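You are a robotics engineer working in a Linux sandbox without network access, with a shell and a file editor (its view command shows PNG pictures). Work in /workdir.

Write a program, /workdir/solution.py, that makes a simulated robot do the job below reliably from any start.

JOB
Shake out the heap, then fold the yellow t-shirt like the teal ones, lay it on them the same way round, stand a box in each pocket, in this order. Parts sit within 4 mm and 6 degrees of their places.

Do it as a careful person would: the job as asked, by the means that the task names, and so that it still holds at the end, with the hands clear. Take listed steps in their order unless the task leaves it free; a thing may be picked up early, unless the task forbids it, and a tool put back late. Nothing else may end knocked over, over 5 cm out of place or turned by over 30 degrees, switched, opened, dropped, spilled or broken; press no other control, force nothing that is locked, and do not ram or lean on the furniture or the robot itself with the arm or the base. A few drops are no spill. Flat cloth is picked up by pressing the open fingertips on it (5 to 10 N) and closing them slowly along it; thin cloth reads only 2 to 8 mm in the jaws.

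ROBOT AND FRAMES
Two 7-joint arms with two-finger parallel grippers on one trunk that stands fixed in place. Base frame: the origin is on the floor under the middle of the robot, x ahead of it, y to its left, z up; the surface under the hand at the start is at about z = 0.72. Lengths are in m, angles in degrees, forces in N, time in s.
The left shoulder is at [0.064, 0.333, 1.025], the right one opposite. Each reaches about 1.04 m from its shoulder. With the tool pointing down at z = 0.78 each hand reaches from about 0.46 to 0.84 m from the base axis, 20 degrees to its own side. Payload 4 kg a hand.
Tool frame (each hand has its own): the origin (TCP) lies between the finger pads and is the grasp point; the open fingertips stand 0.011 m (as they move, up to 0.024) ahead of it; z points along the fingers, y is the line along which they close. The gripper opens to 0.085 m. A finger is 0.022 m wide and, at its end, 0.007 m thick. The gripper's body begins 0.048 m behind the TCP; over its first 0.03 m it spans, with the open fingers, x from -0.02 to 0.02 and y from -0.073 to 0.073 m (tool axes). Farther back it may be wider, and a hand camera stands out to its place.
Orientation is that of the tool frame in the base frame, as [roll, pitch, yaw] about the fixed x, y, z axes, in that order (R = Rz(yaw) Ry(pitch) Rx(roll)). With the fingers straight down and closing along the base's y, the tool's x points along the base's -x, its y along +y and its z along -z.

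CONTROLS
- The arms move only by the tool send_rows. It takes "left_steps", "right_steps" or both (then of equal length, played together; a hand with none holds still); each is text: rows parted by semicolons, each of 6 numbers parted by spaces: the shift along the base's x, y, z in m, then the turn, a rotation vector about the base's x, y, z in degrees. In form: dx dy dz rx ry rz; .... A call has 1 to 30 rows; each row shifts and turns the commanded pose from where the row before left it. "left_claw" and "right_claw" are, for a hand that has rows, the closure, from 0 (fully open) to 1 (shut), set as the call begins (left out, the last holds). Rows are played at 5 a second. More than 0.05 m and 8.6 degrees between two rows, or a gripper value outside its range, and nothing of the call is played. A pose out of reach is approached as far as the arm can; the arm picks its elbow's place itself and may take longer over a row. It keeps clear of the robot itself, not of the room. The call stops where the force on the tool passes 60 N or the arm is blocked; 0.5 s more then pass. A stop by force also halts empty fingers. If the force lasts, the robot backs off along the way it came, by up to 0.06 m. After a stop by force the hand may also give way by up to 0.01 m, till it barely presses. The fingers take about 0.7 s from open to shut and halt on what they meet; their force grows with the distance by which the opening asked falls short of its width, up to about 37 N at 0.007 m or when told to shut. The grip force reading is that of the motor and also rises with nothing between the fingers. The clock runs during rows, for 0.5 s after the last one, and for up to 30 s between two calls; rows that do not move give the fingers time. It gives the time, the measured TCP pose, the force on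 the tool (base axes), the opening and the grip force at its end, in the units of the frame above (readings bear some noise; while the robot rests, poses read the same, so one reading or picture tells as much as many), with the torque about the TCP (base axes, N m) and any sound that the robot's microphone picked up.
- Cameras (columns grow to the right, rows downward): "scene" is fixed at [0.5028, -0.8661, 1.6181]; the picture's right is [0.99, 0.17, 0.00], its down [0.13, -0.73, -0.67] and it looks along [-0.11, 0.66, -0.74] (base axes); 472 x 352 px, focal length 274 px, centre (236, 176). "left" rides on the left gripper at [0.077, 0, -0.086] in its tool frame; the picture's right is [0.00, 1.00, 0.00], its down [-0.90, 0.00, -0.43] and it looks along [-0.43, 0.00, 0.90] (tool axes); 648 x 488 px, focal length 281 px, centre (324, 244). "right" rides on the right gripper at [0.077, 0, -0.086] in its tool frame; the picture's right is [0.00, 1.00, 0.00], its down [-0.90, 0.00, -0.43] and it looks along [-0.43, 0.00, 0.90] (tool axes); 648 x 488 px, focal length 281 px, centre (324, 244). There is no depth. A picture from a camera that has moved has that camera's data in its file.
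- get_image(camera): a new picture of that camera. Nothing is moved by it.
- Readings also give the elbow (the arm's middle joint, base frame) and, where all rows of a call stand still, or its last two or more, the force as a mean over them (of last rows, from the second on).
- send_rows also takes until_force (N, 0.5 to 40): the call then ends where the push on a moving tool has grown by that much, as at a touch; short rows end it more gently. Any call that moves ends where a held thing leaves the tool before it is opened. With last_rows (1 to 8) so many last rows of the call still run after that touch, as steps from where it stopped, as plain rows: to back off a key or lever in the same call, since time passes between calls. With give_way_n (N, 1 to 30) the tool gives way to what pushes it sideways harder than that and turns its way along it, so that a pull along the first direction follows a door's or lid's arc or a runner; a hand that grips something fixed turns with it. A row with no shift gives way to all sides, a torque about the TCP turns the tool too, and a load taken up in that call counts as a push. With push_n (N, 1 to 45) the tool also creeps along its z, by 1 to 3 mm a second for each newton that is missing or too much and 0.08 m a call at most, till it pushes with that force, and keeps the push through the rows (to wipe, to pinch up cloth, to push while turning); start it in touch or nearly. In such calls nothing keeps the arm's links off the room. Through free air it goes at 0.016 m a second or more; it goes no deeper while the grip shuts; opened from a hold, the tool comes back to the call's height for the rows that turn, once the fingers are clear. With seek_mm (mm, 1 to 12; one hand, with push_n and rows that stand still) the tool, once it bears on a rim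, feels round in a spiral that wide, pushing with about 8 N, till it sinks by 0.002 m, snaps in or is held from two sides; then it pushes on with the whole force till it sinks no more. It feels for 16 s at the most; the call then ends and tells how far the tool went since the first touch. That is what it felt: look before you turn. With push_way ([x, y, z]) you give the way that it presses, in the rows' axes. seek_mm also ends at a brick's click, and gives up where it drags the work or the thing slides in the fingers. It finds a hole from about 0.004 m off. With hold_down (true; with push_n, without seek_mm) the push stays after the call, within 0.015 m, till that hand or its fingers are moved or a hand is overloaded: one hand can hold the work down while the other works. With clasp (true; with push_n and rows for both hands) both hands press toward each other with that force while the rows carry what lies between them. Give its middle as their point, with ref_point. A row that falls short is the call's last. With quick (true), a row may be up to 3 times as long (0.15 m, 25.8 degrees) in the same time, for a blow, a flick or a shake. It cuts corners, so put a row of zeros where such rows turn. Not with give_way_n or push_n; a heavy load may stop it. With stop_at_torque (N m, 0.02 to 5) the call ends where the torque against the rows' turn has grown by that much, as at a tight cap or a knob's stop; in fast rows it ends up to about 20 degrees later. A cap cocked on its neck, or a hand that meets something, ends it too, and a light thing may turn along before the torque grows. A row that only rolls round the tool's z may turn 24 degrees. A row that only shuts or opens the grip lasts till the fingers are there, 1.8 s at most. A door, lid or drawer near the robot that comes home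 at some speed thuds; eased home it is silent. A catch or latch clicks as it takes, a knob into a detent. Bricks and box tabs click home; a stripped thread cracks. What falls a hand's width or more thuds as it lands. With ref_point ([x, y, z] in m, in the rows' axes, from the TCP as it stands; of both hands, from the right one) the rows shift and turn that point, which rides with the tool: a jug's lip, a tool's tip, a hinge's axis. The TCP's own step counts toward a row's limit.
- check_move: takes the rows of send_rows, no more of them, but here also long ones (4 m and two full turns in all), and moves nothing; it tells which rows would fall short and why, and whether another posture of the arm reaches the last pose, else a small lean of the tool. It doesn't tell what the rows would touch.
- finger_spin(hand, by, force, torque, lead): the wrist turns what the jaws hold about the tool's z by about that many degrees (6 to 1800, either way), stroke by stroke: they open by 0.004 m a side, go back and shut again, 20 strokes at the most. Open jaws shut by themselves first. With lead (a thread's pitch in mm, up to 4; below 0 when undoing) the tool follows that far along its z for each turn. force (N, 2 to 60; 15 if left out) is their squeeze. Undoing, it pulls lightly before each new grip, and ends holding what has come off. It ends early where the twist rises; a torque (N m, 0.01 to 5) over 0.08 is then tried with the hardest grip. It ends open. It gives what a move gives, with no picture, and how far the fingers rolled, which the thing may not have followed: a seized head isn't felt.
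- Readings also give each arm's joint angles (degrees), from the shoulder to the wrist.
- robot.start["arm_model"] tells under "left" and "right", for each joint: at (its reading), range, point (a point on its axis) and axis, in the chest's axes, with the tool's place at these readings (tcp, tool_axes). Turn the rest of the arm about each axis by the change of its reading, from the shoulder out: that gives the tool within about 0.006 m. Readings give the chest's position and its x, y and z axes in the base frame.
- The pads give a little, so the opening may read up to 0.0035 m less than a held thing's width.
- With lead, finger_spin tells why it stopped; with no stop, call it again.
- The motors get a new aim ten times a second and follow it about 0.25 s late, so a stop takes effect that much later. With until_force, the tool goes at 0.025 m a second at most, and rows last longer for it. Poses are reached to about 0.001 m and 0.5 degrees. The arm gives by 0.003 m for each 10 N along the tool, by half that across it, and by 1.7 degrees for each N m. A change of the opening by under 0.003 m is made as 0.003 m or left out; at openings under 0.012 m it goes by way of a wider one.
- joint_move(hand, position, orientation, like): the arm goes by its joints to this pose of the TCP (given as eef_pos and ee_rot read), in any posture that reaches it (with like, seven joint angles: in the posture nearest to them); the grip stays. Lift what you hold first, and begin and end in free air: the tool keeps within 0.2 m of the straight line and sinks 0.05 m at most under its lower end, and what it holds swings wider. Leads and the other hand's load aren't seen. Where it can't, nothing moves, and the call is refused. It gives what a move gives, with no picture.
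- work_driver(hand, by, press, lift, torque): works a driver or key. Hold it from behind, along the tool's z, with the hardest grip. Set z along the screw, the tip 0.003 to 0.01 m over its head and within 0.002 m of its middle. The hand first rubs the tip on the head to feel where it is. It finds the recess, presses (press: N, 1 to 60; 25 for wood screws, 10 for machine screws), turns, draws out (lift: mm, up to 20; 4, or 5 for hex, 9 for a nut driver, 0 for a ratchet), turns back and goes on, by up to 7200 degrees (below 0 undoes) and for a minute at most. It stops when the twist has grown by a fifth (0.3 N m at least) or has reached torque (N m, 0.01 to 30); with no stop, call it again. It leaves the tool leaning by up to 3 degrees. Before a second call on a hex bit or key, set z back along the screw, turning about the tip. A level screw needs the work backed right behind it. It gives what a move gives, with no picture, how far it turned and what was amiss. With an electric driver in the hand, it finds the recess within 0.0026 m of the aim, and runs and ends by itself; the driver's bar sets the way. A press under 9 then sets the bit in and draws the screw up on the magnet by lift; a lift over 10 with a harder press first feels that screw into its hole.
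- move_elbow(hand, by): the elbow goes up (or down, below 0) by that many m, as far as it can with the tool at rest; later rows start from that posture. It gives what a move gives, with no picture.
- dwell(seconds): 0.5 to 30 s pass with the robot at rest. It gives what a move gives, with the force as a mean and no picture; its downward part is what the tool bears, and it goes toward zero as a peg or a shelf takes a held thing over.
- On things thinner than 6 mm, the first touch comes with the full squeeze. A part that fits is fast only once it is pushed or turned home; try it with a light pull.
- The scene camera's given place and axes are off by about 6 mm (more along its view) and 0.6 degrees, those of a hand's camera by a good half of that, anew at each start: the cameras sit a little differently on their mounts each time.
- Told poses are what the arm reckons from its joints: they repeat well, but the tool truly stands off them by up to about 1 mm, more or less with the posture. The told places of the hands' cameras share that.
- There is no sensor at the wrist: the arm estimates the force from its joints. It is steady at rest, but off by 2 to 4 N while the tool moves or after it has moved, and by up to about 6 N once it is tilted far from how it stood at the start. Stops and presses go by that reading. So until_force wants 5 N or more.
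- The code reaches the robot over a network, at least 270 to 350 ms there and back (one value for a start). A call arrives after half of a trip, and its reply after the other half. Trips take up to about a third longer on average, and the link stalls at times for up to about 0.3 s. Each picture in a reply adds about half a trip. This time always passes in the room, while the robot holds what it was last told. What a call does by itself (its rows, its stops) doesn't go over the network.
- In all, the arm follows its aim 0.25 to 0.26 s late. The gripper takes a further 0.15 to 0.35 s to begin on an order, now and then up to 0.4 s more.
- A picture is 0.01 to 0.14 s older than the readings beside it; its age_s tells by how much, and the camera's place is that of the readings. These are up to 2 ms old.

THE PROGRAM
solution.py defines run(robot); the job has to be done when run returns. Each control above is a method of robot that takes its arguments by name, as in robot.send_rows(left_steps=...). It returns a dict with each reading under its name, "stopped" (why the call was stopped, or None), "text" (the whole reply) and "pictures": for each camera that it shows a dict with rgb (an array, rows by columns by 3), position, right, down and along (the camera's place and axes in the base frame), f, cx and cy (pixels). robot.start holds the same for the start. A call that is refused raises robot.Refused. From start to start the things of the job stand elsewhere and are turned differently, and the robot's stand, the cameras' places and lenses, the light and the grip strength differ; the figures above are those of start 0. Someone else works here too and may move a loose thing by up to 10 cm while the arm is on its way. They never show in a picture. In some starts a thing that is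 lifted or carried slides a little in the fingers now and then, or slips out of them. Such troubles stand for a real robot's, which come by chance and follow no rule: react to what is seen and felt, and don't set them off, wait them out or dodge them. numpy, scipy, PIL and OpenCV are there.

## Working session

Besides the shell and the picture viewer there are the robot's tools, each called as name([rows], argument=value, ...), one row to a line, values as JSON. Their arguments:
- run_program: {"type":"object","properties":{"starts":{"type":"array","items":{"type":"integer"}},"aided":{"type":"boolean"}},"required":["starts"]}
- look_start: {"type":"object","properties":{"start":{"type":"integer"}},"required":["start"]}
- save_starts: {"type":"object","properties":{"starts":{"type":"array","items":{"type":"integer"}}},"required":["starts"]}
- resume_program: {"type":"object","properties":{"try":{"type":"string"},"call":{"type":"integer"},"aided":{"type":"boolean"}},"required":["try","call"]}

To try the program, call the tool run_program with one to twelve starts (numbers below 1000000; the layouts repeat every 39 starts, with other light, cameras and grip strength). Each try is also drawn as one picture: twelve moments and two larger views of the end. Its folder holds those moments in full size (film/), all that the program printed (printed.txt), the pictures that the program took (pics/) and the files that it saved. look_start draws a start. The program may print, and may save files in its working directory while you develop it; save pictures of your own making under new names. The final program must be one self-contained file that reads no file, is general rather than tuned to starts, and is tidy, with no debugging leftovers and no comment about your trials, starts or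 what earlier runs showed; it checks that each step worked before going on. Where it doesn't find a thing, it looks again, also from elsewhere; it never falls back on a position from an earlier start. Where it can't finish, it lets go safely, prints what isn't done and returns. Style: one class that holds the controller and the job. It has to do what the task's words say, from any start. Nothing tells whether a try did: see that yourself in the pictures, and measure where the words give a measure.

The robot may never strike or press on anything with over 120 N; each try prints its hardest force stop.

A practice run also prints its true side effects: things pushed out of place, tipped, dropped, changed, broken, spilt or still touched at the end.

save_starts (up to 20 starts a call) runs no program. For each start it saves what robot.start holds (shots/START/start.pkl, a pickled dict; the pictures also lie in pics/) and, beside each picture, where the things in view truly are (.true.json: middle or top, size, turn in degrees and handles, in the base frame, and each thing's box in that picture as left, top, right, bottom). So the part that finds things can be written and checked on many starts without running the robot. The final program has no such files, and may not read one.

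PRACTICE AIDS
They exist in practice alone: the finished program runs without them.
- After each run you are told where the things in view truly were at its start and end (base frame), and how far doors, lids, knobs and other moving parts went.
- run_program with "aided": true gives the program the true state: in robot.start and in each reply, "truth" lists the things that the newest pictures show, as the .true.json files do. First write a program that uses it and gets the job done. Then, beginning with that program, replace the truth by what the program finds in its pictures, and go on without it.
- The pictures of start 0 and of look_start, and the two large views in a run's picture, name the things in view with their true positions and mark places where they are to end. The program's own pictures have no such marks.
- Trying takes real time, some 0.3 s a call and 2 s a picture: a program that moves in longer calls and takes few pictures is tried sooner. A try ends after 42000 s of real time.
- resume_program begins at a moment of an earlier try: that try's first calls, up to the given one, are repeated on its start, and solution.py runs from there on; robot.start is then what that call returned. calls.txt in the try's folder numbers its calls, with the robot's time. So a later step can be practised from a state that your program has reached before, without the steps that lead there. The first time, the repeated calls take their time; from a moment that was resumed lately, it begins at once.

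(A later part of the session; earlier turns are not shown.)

```bash
cd /workdir/dev; cat src/a_core.py
```

```text
"""Shake out and fold the yellow t-shirt, lay it on the teal pile, stand a box in each pocket."""
from itertools import product
from types import SimpleNamespace

import cv2
import numpy as np
from scipy import ndimage
from scipy.optimize import least_squares
from scipy.spatial.distance import cdist
from scipy.spatial.transform import Rotation

HANDS = ("left", "right")
SIDE = {"left": 1, "right": -1}
OTHER = {"left": "right", "right": "left"}
X, Y, Z = np.eye(3)
TABLE = 0.72

# The robot
SHOULDER = {h: np.array([0.062, 0.332 * SIDE[h], 1.025]) for h in HANDS}
UPPER_ARM, FOREARM, WRIST = 0.4208, 0.3143, 0.3095
ARM_ROOM = 0.145            # between the middle lines of the two arms
CAMERA = np.array([0.077, 0.0, -0.086])
MAX_OPENING = 0.085
TIP = 0.022                 # from the TCP to the ends of nearly shut fingers
FLICK = np.array([-0.04, 0, 0.08, 0, 0, 0])
MOUNT_SPREAD = np.array([0.004] * 3 + [0.005] * 3 + [0.015])
RIGHT_VIEWS = ((0.02, 0, 0.36, 180), (0.02, 0.12, 0.21, 255), (0.08, 0, 0.21, 180), (0.02, -0.1, 0.21, 105))
LEFT_VIEWS = ((0.1, 0.17, 0.46, 150), (0.1, 0.13, 0.23, 180), (0.02, 0.17, 0.22, 100))    # camera offsets and yaws
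CLEAR_ROWS = 285            # below this row a hand camera sees its own fingers

# The shirt
BODY_LENGTH = 0.426
NECK_LINE = np.array([(0, -0.011), (0.025, -0.009), (0.051, 0), (0.094, -0.024), (0.131, -0.04)])
FOLD_LINE = 0.093           # from the shirt's middle to where its sides are turned over
FOLDED = np.array([0.222, 0.184])    # length and width of a folded shirt
BADGE_TO_SHOULDER = 0.165   # from the diamond on the chest up to the shoulders beside the collar
BADGE_TO_HEM = 0.243        # and down to the hem
PILE_TOP = TABLE + 0.046

# The boxes (width, depth, height) and the block of pockets (across it, toward the pile)
BOX, BOX_ROUNDING = np.array([0.048, 0.034, 0.062]), 0.001
POCKET, BLOCK = np.array([0.0506, 0.0365, 0]), np.array([0.25, 0.12, 0])
POCKETS = np.array([(-0.08, 0, 0), (-0.04, 0.057, 0), (0, 0, 0), (0.04, 0.057, 0), (0.08, 0, 0)])
BLOCK_MIDDLE = np.array([0, 0.028, 0])
POCKET_DEPTH, POCKET_RIM = 0.022, TABLE + 0.026
SEATED_TOP = POCKET_RIM - POCKET_DEPTH + BOX[2]
HOVER = POCKET_DEPTH + 0.014        # how far over its place a box is lined up with it
CLEAR_HEIGHT = TABLE + 0.16         # of the TCP, over all that stands on the tray
CRATE_AHEAD, CRATE_TOP = 0.19, TABLE + 0.28    # from the pile's middle to the crate and the carton behind the tray
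SQUEEZE = 0.0045            # by this much the jaws are asked to close on a box, which is easily crushed


class Job:
    """The controller of both arms, the seeing, and the steps of the job."""

    class Failed(Exception):
        """A step did not do what it should."""

    def __init__(self, robot):
        self.robot = robot
        self.now = dict(robot.start)
        self.pile = self.collar = self.block = self.first_block = None
        self.gripping = self.shaken = False
        self.chance = np.random.default_rng(0)
        self.mount = {h: np.zeros(7) for h in HANDS}

    # ------------------------------------------------------------------ geometry

    @staticmethod
    def way(azimuth):
        return np.array([np.cos(np.radians(azimuth)), np.sin(np.radians(azimuth)), 0.0])

    @staticmethod
    def azimuth(v):
        return np.degrees(np.arctan2(v[1], v[0]))

    @staticmethod
    def unit(v):
        return v / np.linalg.norm(v)

    @staticmethod
    def wrap(angle, period=360):
        return (angle + period / 2) % period - period / 2

    @staticmethod
    def at(point, z):
        return np.array([point[0], point[1], z])

    @staticmethod
    def raised(pose, height):
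        return pose + np.r_[height * Z, 0, 0, 0]

    @staticmethod
    def slant(toward, angle):
        """The direction that leans from straight down toward a level direction."""
        return np.sin(np.radians(angle)) * toward - np.cos(np.radians(angle)) * Z

    @staticmethod
    def frame(angles):
        """Tool axes for (yaw, tilt, lean). The jaws close along yaw + 90 degrees; tilt lifts
        that line out of the level, and lean swings the fingertips about it, toward yaw."""
        return Rotation.from_euler("ZXY", np.asarray(angles) * [1, 1, -1], degrees=True).as_matrix() * [-1, 1, -1]

    @staticmethod
    def as_pose(tcp, axes):
        """The TCP and the tool's axes as x, y, z, yaw, tilt, lean."""
        angles = np.arctan2([-axes[0, 1], axes[2, 1], -axes[2, 0]], [axes[1, 1], np.hypot(*axes[:2, 1]), -axes[2, 2]])
        return np.r_[tcp, np.degrees(angles)]

    @staticmethod
    def finger_drop(axes, opening):
        """How far the lowest corner of the fingertips lies under the TCP."""
        ahead = 0.0235 - 0.0125 * (opening / MAX_OPENING) ** 2.6
        return -axes[..., 2, 2] * ahead + abs(axes[..., 2, 0]) * 0.011 + abs(axes[..., 2, 1]) * (opening / 2 + 0.004)

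    @staticmethod
    def limbs(hand, tcp, axes):
        """The elbow and the wrist as seen from the shoulder, with the elbow up."""
        wrist = tcp - WRIST * axes[..., 2] - SHOULDER[hand]
        distance = np.linalg.norm(wrist, axis=-1, keepdims=True)
        out = wrist / distance
        up = Z - out * out[..., 2:]
        up /= np.linalg.norm(up, axis=-1, keepdims=True) + 1e-9
        span = np.clip(distance, 0.15, UPPER_ARM + FOREARM - 1e-4)
        foot = (UPPER_ARM ** 2 - FOREARM ** 2 + span ** 2) / (2 * span)
        return out * foot + up * np.sqrt(UPPER_ARM ** 2 - foot ** 2), wrist

    def posture(self, hand, tcp, axes):
        """Shoulder-to-wrist distance, wrist bend and wrist roll."""
        def in_tool(v):
            return np.moveaxis((v[..., None, :] @ axes)[..., 0, :], -1, 0)

        elbow, wrist = self.limbs(hand, tcp, axes)
        x, y, z = in_tool(wrist - elbow)
        bend = np.degrees(np.arctan2(np.hypot(x, y), z))
        roll = np.arctan2(-y, x) * (bend > 32)
        twist = np.arctan2(-in_tool(wrist * [1, 1, 0])[1], in_tool(np.cross(wrist, Z))[1])
        return np.linalg.norm(wrist, axis=-1), bend, np.degrees(np.where(abs(roll) > abs(twist), roll, twist))

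    def rearing(self, hand, tcp, axes):
        """Zero unless the upper arm stands nearly upright, where the shoulder is apt to turn over."""
        elbow, wrist = self.limbs(hand, tcp, axes)
        ahead = (elbow * wrist)[..., :2].sum(-1) / np.linalg.norm(wrist[..., :2], axis=-1)
        return 1000 * np.maximum(0.1 - ahead, 0)

    def crowding(self, hand, tcp, axes, rival):
        """Zero where the arm keeps clear of the other one, whose hand has the pose `rival`."""
        def arm(h, tcp, axes):
            elbow, wrist = self.limbs(h, tcp, axes)
            joints = [0.4 * elbow, elbow, wrist, wrist + 0.25 * axes[..., 2]]
            return SHOULDER[h] + np.concatenate([np.linspace(a, b, 5, False) for a, b in zip(joints, joints[1:])])

        own, other = arm(hand, tcp, axes), arm(OTHER[hand], rival[:3], self.frame(rival[3:]))
        apart = cdist(own.reshape(-1, 3), other).min(1).reshape(own.shape[:-1]).min(0)
        return 1000 * np.maximum(ARM_ROOM - apart, 0)

    def strain(self, hand, tcp, axes):
        """Zero where the arm reaches the pose with room to spare, clear of the table, of the
        robot's trunk and of the tall things that stand behind the tray and to its right."""
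        distance, bend, roll = self.posture(hand, tcp, axes)
        camera, wrist = tcp + axes @ CAMERA, tcp - WRIST * axes[..., 2]
        excess = [1000 * (distance - 0.708), 1000 * (0.262 - distance), 3 * (bend - 108), abs(roll) - 160,
                  1000 * (TABLE + 0.052 - camera[..., 2]), 1000 * np.minimum(0.24 - wrist[..., 0], 1.2 - wrist[..., 2])]
        if self.pile is not None:
            for point in (camera, wrist):
                excess.append(1000 * ((point - self.pile - [0.165, 0.3, 0.06]) * [1, -1, 1]).min(-1))
                excess.append(1000 * (self.pile[1] - 0.44 - point[..., 1]))
        return sum(np.maximum(e, 0) for e in excess)

    def fit(self, hand, place, wish, yaw, level=False, rival=None):
        """The pose with the fingertips at place that leans from the wished finger direction no more than
        the arm's reach demands, and its cost. With level, the jaws keep the wish's own tilt if they can."""
        tilt, lean = (g.ravel() for g in np.meshgrid(np.arange(-60, 61, 3.0), np.arange(-66, 67, 3.0)))
        angles = np.c_[np.full_like(tilt, yaw), tilt, lean]
        axes = self.frame(angles)
        tcp = place - TIP * axes[..., 2]
        tcp[:, 2] = place[2] + self.finger_drop(axes, 0)
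        cost = np.degrees(np.arccos(np.clip(axes[..., 2] @ self.unit(wish), -1, 1))) + 100 * self.strain(hand, tcp, axes)
        if level:
            cost += 30 * abs(tilt - 3 * round(np.degrees(np.arcsin(self.unit(wish) @ self.way(yaw + 90))) / 3))
        if rival is not None:
            cost += 6 * self.crowding(hand, tcp, axes, rival)
        k = np.argmin(cost)
        return np.r_[tcp[k], angles[k]], cost[k] + 0.05 * abs(self.posture(hand, tcp[k], axes[k])[2])

    def plan(self, hand, points, closing, slack=0, camera=None, flip=False, rivals=None):
        """Poses that take the fingertips through points of (place, wished finger direction[, turn]).
        The jaws close along the azimuth `closing`, give or take `slack`; `camera` is its better side.
        Where the cloth is flipped, jaws that begin askew end askew the other way.
        Rivals are the other hand's poses at the same moments."""
        options = []
        for offset in np.arange(-slack, slack + 1, 15.0):
            for yaw in (closing + offset - 90, closing + offset + 90):
                yaws = np.linspace(yaw, yaw - 2 * offset * flip, len(points))
                poses, costs = zip(*(self.fit(hand, place, wish, yaws[i] + sum(turn), i == 0, rivals and rivals[i])
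                                     for i, (place, wish, *turn) in enumerate(points)))
                wrong_side = camera is not None and self.way(yaw) @ camera > 0
                between = np.linspace(poses[:-1] or poses, poses[1:] or poses, 6)
                strain = self.strain(hand, between[..., :3], self.frame(between[..., 3:].reshape(-1, 3)).reshape(6, -1, 3, 3))
                options.append((np.mean(costs) + 2 * strain.max() + 0.5 * abs(offset) + 300 * wrong_side, list(poses)))
        return min(options, key=lambda option: option[0])[1]

    def view_pose(self, hand, target, distance, slope=12):
        """The pose from which the hand's camera sees the target in the clear part of its picture."""
        options = []
        for more in range(-24, 40, 3):
            heading = self.azimuth(target - SHOULDER[hand]) * np.clip(more / 9, 0, 1)
            angles = np.array([heading + 180, 0, -(slope + more + 10)])
            axes = self.frame(angles)
            tcp = target - distance * self.slant(self.way(heading), slope + more) - axes @ CAMERA
            cost = 100 * self.strain(hand, tcp, axes) + self.rearing(hand, tcp, axes) + abs(more)
            options.append((cost, np.r_[tcp, angles]))
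        return min(options, key=lambda option: option[0])[1]

    # ------------------------------------------------------------------ moving

    def pose(self, hand):
        """The hand's pose as x, y, z, yaw, tilt, lean."""
        axes = Rotation.from_euler("xyz", self.now[hand + "_ee_rot"], degrees=True).as_matrix()
        return self.as_pose(self.now[hand + "_eef_pos"], axes)

    def shifted(self, hand, shift):
        return self.pose(hand) + np.r_[shift, 0, 0, 0]

    def eased(self, hand, shift, pose=None):
        """A pose, or the hand's own, shifted and leaning a little where the arm would otherwise run out of reach."""
        pose = (self.pose(hand) if pose is None else pose) + np.r_[shift, 0, 0, 0]
        axes = self.frame(pose[3:])
        if self.strain(hand, pose[:3], axes) < 8:
            return pose
        place = self.at(pose[:3] + TIP * axes[:, 2], pose[2] - self.finger_drop(axes, 0))
        return self.fit(hand, place, axes[:, 2], pose[3], rival=self.pose(OTHER[hand]))[0]

    def fingertips(self, hand):
        pose = self.pose(hand)
        return pose[:3] + TIP * self.frame(pose[3:])[:, 2]

    def gap(self, hand):
        return self.now[hand + "_finger_gap"]

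    def unwound(self, hand, pose):
        """The same pose with its yaw within the wrist's one turn."""
        pose = np.array(pose, float)
        wrist = pose[:3] - WRIST * self.frame(pose[3:])[:, 2]
        neutral = 180 + np.clip(self.azimuth(wrist - SHOULDER[hand]), -100, 100)
        pose[3] = neutral + self.wrap(pose[3] - neutral)
        return pose

    def send(self, rows, openings=None, **options):
        """Plays rows of any number. Returns why they were stopped, or None."""
        claws = {h + "_claw": float(np.clip(1 - w / MAX_OPENING, 0, 1)) for h, w in (openings or {}).items()}
        for first in range(0, len(next(iter(rows.values()))), 30):
            steps = {h + "_steps": ";".join(" ".join(f"{v:.5f}" for v in row) for row in r[first:first + 30])
                     for h, r in rows.items()}
            self.now.update(self.robot.send_rows(**steps, **claws, **options))
            if self.now["stopped"]:
                break
        return self.now["stopped"]

    def move(self, ways, openings=None, step=0.045, rest=0, **options):
        """Takes the hands through their lists of poses together, in straight lines."""
        tracks = {h: [self.unwound(h, self.pose(h))] for h in ways}
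        for goals in zip(*ways.values()):
            count, excess = 0, 1
            while excess >= 1:
                count = int(max(count, 1) * excess) + (count > 0)
                legs = {h: self.line(h, tracks[h][-1], self.unwound(h, goal), count) for h, goal in zip(ways, goals)}
                excess = max(self.row_size(change, step) for leg in legs.values() for change in np.diff(leg, axis=0))
            for h, leg in legs.items():
                tracks[h] += list(leg[1:])
        rows = {}
        for h, track in tracks.items():
            track = np.array(track + track[-1:] * rest)
            turned = Rotation.from_matrix(self.frame(track[:, 3:]))
            rows[h] = np.c_[np.diff(track[:, :3], axis=0), (turned[1:] * turned[:-1].inv()).as_rotvec(degrees=True)]
        return self.send(rows, openings, **options)

    def line(self, hand, start, end, count):
        """Poses in even steps from start to end, drawn in where the arm would be stretched straight."""
        poses = np.linspace(start, end, count + 1)
        wrist = poses[:, :3] - WRIST * self.frame(poses[:, 3:])[..., 2] - SHOULDER[hand]
        reach = max(UPPER_ARM + FOREARM - 0.012, np.linalg.norm(wrist[0]))
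        allowed = np.sqrt(np.maximum(reach ** 2 - wrist[:, 2:] ** 2, 0.01))
        poses[:, :2] -= wrist[:, :2] * np.maximum(1 - allowed / np.linalg.norm(wrist[:, :2], axis=1, keepdims=True), 0)
        return poses

    @staticmethod
    def row_size(change, step):
        """Below one where a change of pose is small enough for one row."""
        yaw, tilt, lean = abs(change[3:])
        return max(np.linalg.norm(change[:3]) / step, np.hypot(tilt, yaw + lean) / 8.2)

    def go(self, ways, openings=None, **options):
        """A move that has to get through. Cloth that comes away from open fingers does not end it."""
        stopped = self.move(ways, openings, **options)
        if stopped and "left the tool" in stopped and not (self.gripping or any(self.holds(h) for h in ways)):
            stopped = self.move({h: way[-1:] for h, way in ways.items()}, openings, **options)
        if stopped:
            raise self.Failed(f"a move was stopped: {stopped}")

    def jaws(self, openings, rows=1):
        self.send({h: np.zeros((rows, 6)) for h in openings}, openings)

    def swing_to(self, hand, pose):
        """Goes to a pose by the joints, ending with the elbow up and the wrist unwound."""
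        axes = self.frame(pose[3:])
        _, bend, roll = self.posture(hand, pose[:3], axes)
        heading = self.azimuth(pose[:3] - WRIST * axes[:, 2] - SHOULDER[hand])
        like = [-SIDE[hand] * heading, 35, 0, 80, 0, bend, SIDE[hand] * roll]
        try:
            self.now.update(self.robot.joint_move(
                hand=hand, position=pose[:3].tolist(), like=[float(v) for v in like],
                orientation=Rotation.from_matrix(axes).as_euler("xyz", degrees=True).tolist()))
        except self.robot.Refused:
            self.go({hand: [pose]})

    def stand(self, poses):
        """Takes empty hands to poses in free air, and puts right a wrist or an elbow that has turned over."""
        self.move({h: [pose] for h, pose in poses.items()}, dict.fromkeys(poses, MAX_OPENING))
        for h, pose in poses.items():
            joints = self.wrap(np.array(self.now[h + "_joint angles"]))
            if max(abs(joints[[2, 4]])) > 60 or joints[5] < 0 or np.linalg.norm((self.pose(h) - pose)[:3]) > 0.02:
                print("reset", h, joints.round())
                self.swing_to(h, pose)

    # ------------------------------------------------------------------ seeing

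    def picture(self, camera):
        """A new picture, with its colours measured against the pale table."""
        picture = SimpleNamespace(**self.robot.get_image(camera=camera)["pictures"][camera])
        return self.remounted(self.balanced(picture), self.mount[camera])

    @staticmethod
    def balanced(picture):
        for name in ("position", "right", "down", "along"):
            setattr(picture, name, np.array(getattr(picture, name), float))
        colour = cv2.GaussianBlur(np.asarray(picture.rgb, np.float32), (0, 0), 0.7) + 4
        sample = colour[:CLEAR_ROWS:4, ::4].reshape(-1, 3)
        pale = (sample.max(1) < 1.35 * sample.min(1)) & (sample.mean(1) >= np.percentile(sample.mean(1), 60))
        picture.colour = colour / np.median(sample[pale] if pale.any() else sample, axis=0)
        red, green, blue = cv2.split(picture.colour)
        redness = np.maximum(red - green - 0.5 * abs(green - blue), 0)
        orange = ndimage.binary_fill_holes(redness > 0.1)
        inner = ndimage.binary_erosion(orange, iterations=2)
        border = ndimage.distance_transform_edt(inner, return_distances=False, return_indices=True)
        picture.unprinted = np.where(inner, ndimage.maximum_filter(redness, 3)[tuple(border)], redness)
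        picture.brightness, picture.redness, picture.orange = green, redness, np.float32(orange)
        picture.glare = np.float32((green > 1.12) | (colour[..., 0] > 252) | (green > 0.85) & (redness > 0.02))
        return picture

    @staticmethod
    def remounted(picture, change):
        """The picture with its camera shifted (m) and turned (rad) in its own axes, and its lens rescaled."""
        axes = np.c_[picture.right, picture.down, picture.along]
        moved = SimpleNamespace(**vars(picture))
        moved.position = picture.position + axes @ change[:3]
        moved.right, moved.down, moved.along = (axes @ Rotation.from_rotvec(change[3:6]).as_matrix()).T
        moved.f = picture.f * (1 + change[6])
        return moved

    @staticmethod
    def project(picture, points):
        """Columns and rows at which points appear."""
        ray = points - picture.position
        depth = np.maximum(ray @ picture.along, 1e-3)
        return np.stack([ray @ picture.right / depth * picture.f + picture.cx - 0.5,
                         ray @ picture.down / depth * picture.f + picture.cy - 0.5], -1)

    def sample(self, picture, points):
        """The colours at a grid of points; black outside the picture."""
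        pixels = self.project(picture, points).astype(np.float32)
        return cv2.remap(picture.colour, pixels[..., 0], pixels[..., 1], cv2.INTER_LINEAR)

    def top_view(self, picture, centre, half, cell=0.002):
        """The picture as seen from straight above, on the level of centre: (points, colours)."""
        ticks = np.arange(-half, half, cell)
        points = centre + ticks[:, None, None] * X + ticks[None, :, None] * Y
        return points, self.sample(picture, points)

    @staticmethod
    def is_yellow(c):
        return (c[..., 2] < 0.62 * c[..., 1]) & (c[..., 0] > 1.03 * c[..., 1]) & (c[..., 0] < 1.45 * c[..., 1])

    @staticmethod
    def is_teal(c):
        return (c[..., 0] < 0.62 * c[..., 1]) & (abs(c[..., 2] - 1.05 * c[..., 1]) < 0.13 * c[..., 1])

    def patch(self, picture, test, centre, half=0.5, least=0.008):
        """The largest patch of a colour on the level of centre, or None."""
        cell = 0.002
        points, colour = self.top_view(picture, centre, half, cell)
        mask = ndimage.binary_opening(ndimage.binary_closing(test(colour), iterations=2), iterations=1)
        labels, count = ndimage.label(ndimage.binary_fill_holes(mask))
        if count == 0:
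            return None
        mask = labels == 1 + np.argmax(np.bincount(labels.ravel())[1:])
        if mask.sum() * cell ** 2 < least:
            return None
        rim = cv2.findContours(mask.astype(np.uint8), cv2.RETR_EXTERNAL, cv2.CHAIN_APPROX_NONE)[0][0][:, 0]
        outline = self.resampled(points[rim[:, 1], rim[:, 0]], cell)
        pixels = self.project(picture, outline)
        whole = pixels.min() > 5 and pixels[:, 0].max() < 2 * picture.cx - 5 and pixels[:, 1].max() < CLEAR_ROWS + 5
        return SimpleNamespace(picture=picture, points=points[mask], colour=colour[mask], outline=outline, whole=whole,
                               centre=points[mask].mean(0), area=mask.sum() * cell ** 2)

    @staticmethod
    def resampled(outline, spacing):
        """A closed outline, smoothed, anticlockwise, with evenly spaced points."""
        outline = ndimage.gaussian_filter1d(outline, 1.0, axis=0, mode="wrap")
        if np.cross(outline, np.roll(outline, -1, axis=0))[:, 2].sum() < 0:
            outline = outline[::-1]
        closed = np.vstack([outline, outline[:1]])
        run = np.r_[0, np.cumsum(np.linalg.norm(np.diff(closed, axis=0), axis=1))]
        ticks = np.arange(0, run[-1], spacing)
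        return np.stack([np.interp(ticks, run, closed[:, k]) for k in range(3)], -1)

    @staticmethod
    def corners(patch, arm=0.024, bluntest=140):
        """The outline's outward corners: where, how sharp, and which way is inward."""
        outline, k = patch.outline, int(arm / 0.002)
        back, ahead = np.roll(outline, k, axis=0) - outline, np.roll(outline, -k, axis=0) - outline
        angle = np.degrees(np.arctan2(np.cross(ahead, back)[:, 2], (ahead * back).sum(1))) % 360
        peaks = (angle <= ndimage.minimum_filter1d(angle, 2 * k + 1, mode="wrap")) & (angle < bluntest)
        inward = (back + ahead) / (np.linalg.norm(back + ahead, axis=1, keepdims=True) + 1e-9)
        return [SimpleNamespace(index=i, place=outline[i], angle=angle[i], inward=inward[i])
                for i in np.flatnonzero(peaks)]

    def find_hem(self, shirt):
        """The shirt's frame from its hem, a straight edge between two straight sides, or None."""
        outline, hems = np.vstack([shirt.outline] * 3), []
        for a, b, side in product(*[self.corners(shirt, arm=0.04, bluntest=135)] * 2, (90, 45)):
            i = a.index + len(shirt.outline)
            j = i + (b.index - a.index) % len(shirt.outline)
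            if not 0.22 < np.linalg.norm(b.place - a.place) < 0.345 or j - i > 190:
                continue
            edges = [self.fit_line(e) for e in (outline[i - side:i - 15], outline[i + 20:j - 20], outline[j + 15:j + side])]
            first, hem, second = edges
            if max(abs(first.way @ hem.way), abs(second.way @ hem.way)) > 0.45 or first.way @ second.way > -0.88:
                continue
            ends = [self.crossing(first, hem), self.crossing(second, hem)]
            rough = max(e.rough for e in edges)
            if rough < 0.008 and 0.265 < np.linalg.norm(ends[1] - ends[0]) < 0.35:
                up = self.unit(second.way - first.way)
                hems.append(SimpleNamespace(
                    ends=ends, origin=np.mean(ends, axis=0), up=up, across=np.cross(Z, up), skew=abs(up @ hem.way),
                    missing=max(np.linalg.norm(outline - end, axis=1).min() for end in ends), doubt=rough - 0.0002 * side))
        return min(hems, key=lambda hem: hem.doubt, default=None)

    def find_neck(self, shirt):
        """The shirt's frame from its neckline, a hollow between two sloping shoulders, or None."""
        tips, count = self.corners(shirt, arm=0.016, bluntest=155), len(shirt.outline)
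        necks = []
        for a, b in zip(tips, tips[1:] + tips[:1]):
            run = (b.index - a.index) % count
            if not 0.082 < np.linalg.norm(b.place - a.place) < 0.118 or run > 64:
                continue
            across = self.unit(b.place - a.place)
            neck = SimpleNamespace(origin=(a.place + b.place) / 2, across=across, up=np.cross(across, Z),
                                   line=shirt.outline[(a.index + np.arange(-70, run + 71)) % count])
            u, v = self.local(neck.line[50:-50], neck)
            misfit = v - np.interp(abs(u), *NECK_LINE.T)
            neck.rough = np.std(misfit - np.polyfit(u, misfit, 1)[0] * u)
            if neck.rough < 0.006 and v[len(v) // 2] < -0.004 and abs(self.local(shirt.centre, neck)[0]) < 0.05:
                necks.append(neck)
        return min(necks, key=lambda n: n.rough, default=None)

    @staticmethod
    def fit_line(points):
        middle = points.mean(0)
        way = np.linalg.svd(points - middle, full_matrices=False)[2][0]
        way = way * np.sign(way @ (points[-1] - points[0]))
        return SimpleNamespace(middle=middle, way=way, rough=abs((points - middle) @ np.cross(Z, way)).max())

    @staticmethod
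    def crossing(a, b):
        normal = np.cross(Z, b.way)
        return a.middle + a.way * ((b.middle - a.middle) @ normal) / (a.way @ normal)

    @staticmethod
    def local(points, frame):
        """Points as (across, up) in the shirt's frame."""
        return (points - frame.origin) @ frame.across, (points - frame.origin) @ frame.up

    def body_cover(self, shirt, hem):
        """The share of a flat shirt's body that the patch covers, on its poorer side."""
        u, v = self.local(shirt.points, hem)
        inside = (abs(u) < 0.15) & (v > 0.01) & (v < np.minimum(0.41, 0.44 - 0.4 * abs(u)))
        whole = 0.075 * 0.40 + 0.075 * 0.385
        return min((inside & (u * side > 0)).sum() for side in (1, -1)) * 0.002 ** 2 / whole

    def print_share(self, shirt, frame, low, high):
        """The share of a band down the shirt's middle that is printed rather than plain."""
        u, v = self.local(shirt.points, frame)
        band = shirt.colour[(abs(u) < 0.06) & (v > low) & (v < high)]
        if len(band) == 0:
            return 0.0
        blueness = band[:, 2] / band[:, 1]
        return float(np.mean(blueness > np.median(blueness) + 0.1))

    def find_badge(self, shirt, frame):
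        """Where the diamond lies on a folded shirt, as (across, up), or None unless it and the lettering show."""
        def marks(image):
            return np.float32(ndimage.gaussian_filter(image, 1.5) - ndimage.gaussian_filter(image, 7))

        ticks = np.arange(-120, 121) / 1000
        green = self.sample(shirt.picture, frame.origin + ticks[:, None, None] * frame.up + ticks[:, None] * frame.across)[..., 1]
        darkness, matches = marks(-np.log(green + 0.05)), []
        for turn in range(-10, 11, 5):
            v, u = np.tensordot(self.upright(turn)[:2, :2], np.mgrid[-15:66, -60:61], 1)
            pattern = (abs(abs(u) + abs(v) - 28) < 2.5) + 0.35 * ((abs(u) < 52) & (abs(v - 50) < 8))
            _, score, _, (column, row) = cv2.minMaxLoc(cv2.matchTemplate(darkness, marks(pattern), cv2.TM_CCOEFF_NORMED))
            matches.append((score, ticks[column + 60], ticks[row + 15]))
        score, *place = max(matches)
        self.note(f"badge {score:.2f}")
        return place if score > 0.45 else None
```

```bash
cd /workdir/dev; head -c 29000 src/d_boxes.py
```

```text
    # ------------------------------------------------------------------ looking at pockets and boxes

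    def calibrate(self, hand, block, spread, views):
        """Finds how a camera sits on its hand, from differently turned pictures of the block, whose
        place is known to within spread. Returns the block's place, or None if the pictures do not fit."""
        middle = block[:3] + self.upright(block[3]) @ BLOCK_MIDDLE
        pictures = [self.look(middle, np.array(offset), yaw, hand) for *offset, yaw in views]
        change, share = self.fit_edges(
            pictures, "brightness", lambda c, p: self.rim_edges(self.remounted(p, c[4:]), block + c[:4]),
            np.r_[spread, spread, spread / 5, 200 * spread, MOUNT_SPREAD], (14, 10, 6, 4, 2, 2))
        self.note(f"calib {hand} {(block + change[:4]).round(4)} {change[4:].round(4).tolist()} {share:.2f}")
        if share < 0.6:
            return None
        self.mount[hand] += change[4:]
        return block + change[:4]

    def calibrate_cameras(self):
        """Finds the block of pockets, which lies before the pile, and sets both hand cameras right by it."""
        near = self.at(self.pile - 0.19 * self.collar, POCKET_RIM)
        for height in (0.32, 0.38, 0.44, 0.35):
            block = self.find_block(self.look(near, height * Z), near, self.azimuth(self.collar) - 90)
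            if block is not None:
                block = self.calibrate("right", block, 0.005, RIGHT_VIEWS)
            if block is not None:
                break
        else:
            raise self.Failed("the pockets are not to be seen")
        self.block = self.first_block = block
        self.make_way()
        for _ in range(2):
            if self.calibrate("left", block, 0.0005, LEFT_VIEWS) is not None:
                break
        self.stand({"left": self.parked("left")})

    def see_pockets(self):
        """Checks the block's place. Returns the pictures, and which pockets hold a box as they should."""
        for _ in range(3):
            pictures = [self.look(self.pockets(self.block).mean(0), np.array([0.02, y, 0.27])) for y in (0.07, -0.07)]
            block, share = self.refit_block(pictures, self.block, 0.002, (5, 3, 2))
            self.note(f"pockets {(block - self.block).round(4)} {share:.2f}")
            if share > 0.5:
                self.block, self.collar = block, self.way(block[3] + 90)
                self.pile = self.at(block[:3] + 0.22 * self.collar, PILE_TOP)
                return pictures, np.array([self.sits(pictures, k) for k in range(len(POCKETS))])
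            block = self.find_block(self.look(self.block[:3], 0.4 * Z), self.block, self.block[3])
            if block is not None:
                self.block = self.refit_block(pictures, block, 0.005, (8, 5, 3))[0]
        raise self.Failed("the pockets are not to be seen")

    def seat(self, block, pocket, turn=0):
        """The pose of a box that stands in a pocket."""
        return SimpleNamespace(centre=self.pockets(block)[pocket] + BOX[2] / 2 * Z, axes=self.upright(block[3] + turn),
                               pocket=pocket, turn=turn, cost=3 * pocket)

    def sits(self, pictures, pocket):
        """Whether a box stands upright on the pocket's floor."""
        seat = self.seat(self.block, pocket)
        if not self.orange(pictures, seat.centre + np.outer([0, 0.01, 0.02], Z)).any():
            return False
        box = self.refit_box(pictures, seat, [0.002] * 3 + [0.5] * 3)
        off, turn = self.mismatch(box, seat)
        self.note(f"sits {pocket} [{off * 1e3:.1f}] {turn:.1f} {box.share:.2f}")
        return box.share > 0.75 and off < 0.007 and turn < 8

    @staticmethod
    def mismatch(box, other):
        """How far the tops of two boxes are apart, and by how much one is turned against the other."""
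        apart = box.centre - other.centre + (box.axes - other.axes)[:, 2] * BOX[2] / 2
        return np.linalg.norm(apart), np.degrees(Rotation.from_matrix(other.axes.T @ box.axes).magnitude())

    def ground(self, seated):
        """Points 2 mm apart on the table, the tray, the pile and the boxes that are in their pockets."""
        points = self.pile - [0.35, 0.55, 0] + 0.002 * np.stack([*np.mgrid[:360, :520], np.zeros((360, 520))], -1)
        axes, heights = self.upright(self.block[3]), np.full(points.shape[:2], TABLE)
        things = [(self.at(self.block, 0) + 0.163 * axes[:, 1], (0.25, 0.39), POCKET_RIM), (self.pile, (0.21, 0.25), PILE_TOP + 0.04)]
        things += [(floor, BOX[:2], SEATED_TOP) for floor in self.pockets(self.block)[seated]]
        for middle, size, top in things:
            heights[(abs((points - middle) @ axes[:, :2]) < np.array(size) / 2).all(-1)] = top
        points[..., 2] = heights
        return points

    def loose(self, pictures, ground):
        """Where on the ground loose boxes are, and a point under each."""
        raised = ndimage.maximum_filter(ground[..., 2] == SEATED_TOP, 11)
        covered = self.orange(pictures, ground + 0.02 * Z) & ~raised
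        depth, feet = ndimage.gaussian_filter(0.002 * ndimage.distance_transform_edt(covered), 2), []
        while depth.max() > 0.008:
            feet.append(ground.reshape(-1, 3)[depth.argmax()])
            depth[np.linalg.norm((ground - feet[-1])[..., :2], axis=-1) < 0.036] = 0
        return covered, feet

    def survey_boxes(self, pictures, ground):
        """Looks for loose boxes to the tray's right, and failing that on it and to its left."""
        for y in (-0.24, 0, 0.26, -0.2, -0.3, 0.04):
            more = [self.look(self.at(self.pile + [x, y, 0], TABLE), np.array([0, side, 0.46]))
                    for x, side in ((-0.14, -0.07), (0.06, -0.07), (0.06, 0.1), (-0.14, 0.1))]
            covered, feet = self.loose(pictures + more, ground)
            if feet:
                return covered, sorted(feet, key=lambda foot: (-foot[2], foot[0]))
        raise self.Failed("no box is to be seen for the empty pockets")

    def see_box(self, foot, ground):
        """The box near a point, or None, and the ground that its neighbours cover."""
        pictures = [self.look(foot + 0.03 * Z, np.array([x, y, 0.24])) for x, y in ((-0.06, 0.08), (0.04, 0.02), (-0.03, -0.09))]
        covered, feet = self.loose(pictures, ground)
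        feet = [f for f in feet if np.linalg.norm((f - foot)[:2]) < 0.035]
        return (self.find_box(pictures, feet[0]) if feet else None), covered

    # ------------------------------------------------------------------ handling boxes

    def tool_for(self, box, grasp):
        """The TCP and the tool's axes that go with a box's pose, for a grasp in the box's frame."""
        return box.centre + (box.axes @ grasp.tcp[..., None])[..., 0], box.axes @ grasp.axes

    def grasps(self):
        """All grasps near an end of a box, across its width or its depth, and those across its height."""
        angles = np.array([(yaw, tilt, lean) for yaw in (0, 90, 180, 270)
                           for tilt, lean in [*product([0], range(-174, 181, 6)), (90, 0), (-90, 0)]], float)
        axes = self.frame(angles)
        end = np.where(abs(angles[:, 2:]) > 90, -Z, Z) * (angles[:, 1:2] == 0)
        return SimpleNamespace(tcp=end * (BOX[2] / 2 - 0.017) - 0.012 * axes[..., 2], axes=axes,
                               width=abs(axes[..., 1]) @ BOX, lean=np.degrees(np.arccos(abs(axes[:, 2, 2]))))

    def hand_points(self, openings):
        """Points on the fingers, the camera and the wrist, in the tool's axes, for each opening."""
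        finger = np.array([(x, s * y, z) for x in (-0.011, 0, 0.011) for s in (1, -1)
                           for y, z in ((0.002, 0.02), (0.007, 0.02), (0.008, 0), (0.012, -0.017), (0.026, -0.03))])
        body = [(x, y, -0.048) for x in (-0.02, 0.02) for y in np.linspace(-0.073, 0.073, 7)]
        body += [(0.04 - 0.05 * z) * self.way(a) + z * Z for a in range(0, 360, 45) for z in np.arange(-0.36, -0.07, 0.04)]
        body += [CAMERA + [x, y, z] for x in (-0.02, 0.02) for y in np.linspace(-0.05, 0.05, 5) for z in (-0.02, 0.02)]
        return np.hstack([finger + np.sign(finger * Y) * openings[:, None, None] / 2, np.tile(body, (len(openings), 1, 1))])

    def sagging(self, tcp, axes):
        """Zero unless the tool lies so flat, or points so far outward, that the right elbow is apt to sink."""
        elbow, wrist = self.limbs("right", tcp, axes)
        inward = np.cross(np.cross(Z, wrist), wrist - elbow)
        flexed = (inward * axes[..., 2]).sum(-1) / np.linalg.norm(inward, axis=-1)
        return 100 * (np.maximum(0.12 - flexed, 0) + np.maximum(axes[..., 2, 2] + 0.46, 0))

    def hindrance(self, box, grasps, play, heights):
        """For each grasp of a box, a cost that is zero where the arm reaches it and the hand, its jaws
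        open by that much play, touches nothing."""
        tcp, axes = self.tool_for(box, grasps)
        points = tcp[:, None] + self.hand_points(grasps.width + play) @ axes.transpose(0, 2, 1)
        depth = np.maximum(heights(points) + 0.001 - points[..., 2], 0).max(1)
        aloft = np.c_[tcp[:, :2], np.full(len(tcp), CLEAR_HEIGHT)]
        return 1000 * depth + self.strain("right", tcp, axes) + self.strain("right", aloft, axes) + self.sagging(tcp, axes)

    def resting_places(self, heights):
        """Where a box may stand or lie on clear table, on either side of the tray, to be taken anew."""
        around = np.array([r * self.way(a) for r in (0.02, 0.05, 0.07) for a in range(0, 360, 20)])
        goals = []
        for ys, count, cost in (((-0.33, -0.39), 3, 100), ((0.24,), 2, 130)):
            spots = [self.at(self.pile + [x, y, 0], TABLE) for y in ys for x in np.arange(-0.16, 0.11, 0.05)]
            spots = [spot for spot in spots if heights(spot + around).max() == TABLE]
            for spot in sorted(spots, key=lambda spot: abs(np.linalg.norm((spot - SHOULDER["right"])[:2]) - 0.42))[:count]:
                goals += [SimpleNamespace(centre=spot + abs(axes[2]) @ BOX / 2 * Z, axes=axes, pocket=None,
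                                          cost=cost + 100 * (axes[2, 2] < 0.5))
                          for axes in self.resting(range(0, 360, 30))]
        return goals

    def height_map(self, box, covered, ground):
        """A function that gives the height of whatever lies under some points, this box aside."""
        own = (abs((ground + 0.02 * Z - box.centre) @ box.axes) < BOX / 2 + 0.006).all(-1)
        others = ndimage.binary_opening(covered & ~own, iterations=3)
        tops = ndimage.maximum_filter(ground[..., 2] + 0.072 * others, 3)
        tops[ground[..., 0] > self.pile[0] + CRATE_AHEAD] = CRATE_TOP

        def heights(points):
            cells = np.clip(np.round((points - ground[0, 0])[..., :2] / 0.002).astype(int), 0, np.array(tops.shape) - 1)
            return tops[cells[..., 0], cells[..., 1]]

        return heights

    def plan_box(self, box, heights, seated):
        """The best (cost, grasp, goal) for a box."""
        grasps, options = self.grasps(), []
        taking = (30 * self.hindrance(box, grasps, 0.008, heights) + 0.4 * grasps.lean
                  + self.chance.uniform(0, 2, len(grasps.lean))
                  + np.minimum(5 * self.hindrance(box, grasps, 0.02, heights), 30))
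        goals = [self.seat(self.block, k, turn) for k, floor in enumerate(self.pockets(self.block)) for turn in (0, 180)
                 if not seated[k] and heights(floor) <= POCKET_RIM] + self.resting_places(heights)
        putting = [30 * self.hindrance(goal, grasps, 0.008, heights) for goal in goals]
        for goal, there in zip(goals, putting):
            better = [costs for other, costs in zip(goals, putting) if other.cost < goal.cost - 50]
            costs = taking + there + goal.cost + ((there + np.min(better, axis=0)).min() if better else 0)
            for k in np.argsort(costs)[:3]:
                grasp = SimpleNamespace(tcp=grasps.tcp[k], axes=grasps.axes[k], width=grasps.width[k])
                ends = [self.unwound("right", self.aloft(self.as_pose(*self.tool_for(b, grasp)))) for b in (box, goal)]
                path = np.linspace(*ends, 7)
                cost = (costs[k] + 3 * self.strain("right", path[:, :3], self.frame(path[:, 3:])).max()
                        + 0.04 * sum(abs(end[3] - 180) for end in ends))
                options.append((cost, grasp, goal))
        return min(options, key=lambda option: option[0], default=(np.inf, None, None))

    @staticmethod
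    def aloft(pose):
        return np.r_[pose[:2], CLEAR_HEIGHT, pose[3:]]

    def see_held(self, picture, grasp):
        """Corrects the grasp by how the box shows between the fingers, and returns the box."""
        pose = self.pose("right")
        axes = self.frame(pose[3:]) @ grasp.axes.T
        closing = abs(grasp.axes[:, 1])
        prior = SimpleNamespace(centre=pose[:3] - axes @ grasp.tcp, axes=axes)
        firm = self.refit_box([picture], prior, np.r_[[0.001] * 3, 1 + closing], (12, 6, 4, 3), rows=410)
        slipped = self.refit_box([picture], prior, np.r_[0.005 - 0.004 * closing, 1 + 6 * closing], (36, 18, 8, 4, 3), rows=410)
        box = slipped if slipped.share > firm.share + 0.15 else firm
        self.held(prior, box, grasp)
        if box.share < 0.4:
            raise self.Failed("the box is not held as it should be")
        grasp.tcp, grasp.axes = (pose[:3] - box.centre) @ box.axes, box.axes.T @ self.frame(pose[3:])
        return box

    def feel_down(self, pose, force=7):
        """Goes down to a pose, or till something is touched. Returns by how much it stays above it."""
        for _ in range(2):
            self.move({"right": [pose]}, step=0.005, until_force=force)
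            if self.pose("right")[2] - pose[2] < 0.004 or self.now["right_wrist_force"][2] > force - 3:
                break
        return self.pose("right")[2] - pose[2]

    def take_box(self, box, grasp):
        """Looks at the box once more from just above it, grips it lightly and lifts it."""
        up = box.axes[:, np.argmax(abs(box.axes[2]))]
        back = np.r_[0.05 * up * np.sign(up[2]), 0, 0, 0]
        pose = self.as_pose(*self.tool_for(box, grasp))
        self.stand({"right": self.aloft(np.r_[min(pose[0], self.pile[0] + 0.03), pose[1:]])})
        self.go({"right": [self.aloft(pose + back)]}, step=0.025)
        self.go({"right": [pose + back]}, {"right": grasp.width + 0.016}, step=0.015, rest=1)
        seen = self.refit_box([self.picture("right")], box, [0.002] * 3 + [1] * 3, (14, 8, 4, 3), rows=410)
        self.note(f"hover {((seen.centre - box.centre) * 1e3).round(1)} {seen.share:.2f}")
        if seen.share < 0.45 or np.linalg.norm(seen.centre - box.centre) > 0.007:
            raise self.Failed("the box is no longer where it was")
        pose[:2] += (seen.centre - box.centre)[:2]
        self.go({"right": [pose + back / 1.6]})
        if self.feel_down(pose) > 0.005:
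            raise self.Failed("something is in the fingers' way")
        self.jaws({"right": grasp.width - SQUEEZE})
        self.jaws({"right": grasp.width - SQUEEZE}, rows=2)
        self.gripping = True
        self.go({"right": [pose + back / 2]}, step=0.015, rest=1)
        self.see_held(self.picture("right"), grasp)

    def route(self, goal, grasp, heights):
        """Poses that carry the held box to above its goal: clear of all things but no higher,
        and in a curve away from the table's edge."""
        ends = self.pose("right"), self.raised(self.as_pose(*self.tool_for(goal, grasp)), HOVER)
        poses = np.linspace(*(self.unwound("right", end) for end in ends), 13)
        poses[:, 0] += np.sin(np.linspace(0, np.pi, 13)) * max(self.pile[0] - 0.17 - poses[6, 0], 0)
        box = ((np.mgrid[:3, :3, :3].reshape(3, -1).T - 1) * BOX / 2 - grasp.tcp) @ grasp.axes
        held = np.vstack([box, self.hand_points(np.array([grasp.width]))[0]])
        points = poses[:, None, :3] + held @ self.frame(poses[:, 3:]).transpose(0, 2, 1)
        under = np.max([heights(points + 0.012 * self.way(a)) for a in range(0, 360, 60)], axis=0)
        poses[:, 2] = ndimage.maximum_filter1d(poses[:, 2] + (under + 0.016 - points[..., 2]).max(1), 3)
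        return poses

    def corner_first(self, seat, grasp):
        """Poses that dip one corner of the tilted box into the pocket, slide it into the pocket's corner,
        and there set the box upright. The tray is light, so the corner is chosen to nudge it back, if at all."""
        options = []
        for corner in np.array([(1, 1, 0), (1, -1, 0), (-1, 1, 0), (-1, -1, 0)]):
            nook = seat.centre + seat.axes @ (corner * POCKET / 2) + (POCKET_DEPTH - BOX[2] / 2) * Z
            poses = []
            for inset, height, tilted in ((5, 6, 1), (5, -5, 1), (5, -5.5, 1), (1.4, -6, 1), (1.4, -6, 1),
                                          (0.9, -6, 0.6), (0.5, -6, 0.3), (0.5, -6, 0), (1, -10, 0)):
                axes = seat.axes @ Rotation.from_rotvec(tilted * np.cross(Z, corner) * [11, 8, 0], degrees=True).as_matrix()
                centre = nook + (height * Z - inset * seat.axes @ corner) / 1000 - axes @ ((corner - Z) * BOX / 2)
                poses.append(self.as_pose(*self.tool_for(SimpleNamespace(centre=centre, axes=axes), grasp)))
            strain = self.strain("right", poses[1][:3], self.frame(poses[1][3:]))
            drift = (self.block - self.first_block)[:3] @ seat.axes @ corner
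            options.append((strain + 1000 * drift - 0.5 * corner @ grasp.axes[:, 0], poses))
        return min(options, key=lambda option: option[0])[1]

    def put_box(self, goal, grasp):
        """Lines the held box up with its goal by sight, lowers it, sees that it is there, and lets go."""
        def over(height):
            return self.raised(self.as_pose(*self.tool_for(goal, grasp)), height)

        for _ in range(5):
            aim = over(HOVER)
            self.go({"right": [self.at_least(self.pose("right"), aim[2]), aim]}, step=0.02, rest=1)
            picture = self.picture("right")
            self.see_held(picture, grasp)
            if goal.pocket is None:
                if self.feel_down(over(-0.002)) > 0.009:
                    break
                return self.free_box(grasp)
            block, share = self.refit_block([picture], self.block, 0.001, (8, 4, 3))
            self.note(f"rim {((block - self.block) * 1e3).round(1)} {share:.2f}")
            if share < 0.3:
                raise self.Failed("the pockets are no longer where they were")
            goal = self.seat(block, goal.pocket, goal.turn)
            if self.strain("right", *self.tool_for(goal, grasp)) > 15:
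                raise self.Failed("the box has turned too far in the fingers")
            if np.linalg.norm(self.wrap(over(HOVER) - aim) / [1, 1, 1, 1000, 1000, 1000]) > 0.008:
                continue
            self.go({"right": self.corner_first(goal, grasp)}, step=0.004)
            above = self.feel_down(over(0), force=12)
            box = self.refit_box([self.picture("right")], goal, [0.004] * 3 + [1] * 3, (18, 8, 4, 3), rows=410)
            off, turn = self.mismatch(box, goal)
            self.held(goal, box, grasp)
            self.note(f"above {above:.4f} off {off:.4f} turn {turn:.0f} {box.share:.2f}")
            if above < 0.008 and off < 0.009 and turn < 12 and box.share > 0.3:
                return self.free_box(grasp)
        raise self.Failed("the box would not go down into its place")

    @staticmethod
    def at_least(pose, z):
        return np.r_[pose[:2], max(pose[2], z), pose[3:]]

    def free_box(self, grasp):
        self.jaws({"right": grasp.width + 0.01})
        self.gripping = False
        self.go({"right": [self.aloft(self.pose("right"))]}, step=0.025)

    def move_box(self, grasp, goal, box, heights):
        """Takes a box to its goal. If that fails with the box in hand, sets it down on the table."""
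        try:
            self.take_box(box, grasp)
            self.go({"right": self.route(goal, grasp, heights)}, step=0.035)
            self.put_box(goal, grasp)
        except self.Failed as trouble:
            print(trouble)
            self.move({"right": [self.aloft(self.pose("right"))]}, step=0.025)
            if self.gripping and self.now["right_grip_force"] > 2:
                held = SimpleNamespace(**{name: np.array([value]) for name, value in vars(grasp).items()})
                goal = min(self.resting_places(heights), key=lambda g: g.cost + 30 * self.hindrance(g, held, 0.008, heights)[0])
                self.move({"right": self.route(goal, grasp, heights)}, step=0.025)
                self.feel_down(self.as_pose(*self.tool_for(goal, grasp)))
                self.free_box(grasp)
            self.gripping = False

    def is_seated(self, box):
        return any(off < 0.007 and turn < 8 for off, turn in (self.mismatch(box, self.seat(self.block, k, turn))
                                                               for k in range(len(POCKETS)) for turn in (0, 180)))

    def fill_pockets(self):
        """Stands one box after another in the pockets, looking anew each time."""
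        for _ in range(20):
            pictures, seated = self.see_pockets()
            if seated.all():
                return
            ground = self.ground(seated)
            covered, feet = self.survey_boxes(pictures, ground)
            options = [(np.inf,)]
            for foot in feet:
                box, near = self.see_box(foot, ground)
                if box and not self.is_seated(box):
                    heights = self.height_map(box, covered | near, ground)
                    options.append((*self.plan_box(box, heights, seated), box, heights))
                    self.report(box, *options[-1][:3])
                    if options[-1][0] < 100:
                        break
            cost, *plan = min(options, key=lambda option: option[0])
            if cost < 600:
                self.move_box(*plan)
        raise self.Failed("not every pocket holds a box")

    # ------------------------------------------------------------------ the job

    def work(self):
        """Does the steps in their order, and makes sure that the shirt still lies as it should at the end."""
        left_to_do = "the shirt and the boxes"
        try:
            self.survey()
            self.calibrate_cameras()
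            self.fold_and_lay()
            left_to_do = "the boxes"
            self.fill_pockets()
            left_to_do = "the shirt, which did not stay as it was laid"
            self.check_pile(slack=0.012)
            print("done")
        except (self.Failed, self.robot.Refused) as trouble:
            print(f"not done: {left_to_do} ({trouble})")
            if self.pile is not None:
                self.let_go()
                self.stand({h: self.parked(h) for h in HANDS})
```

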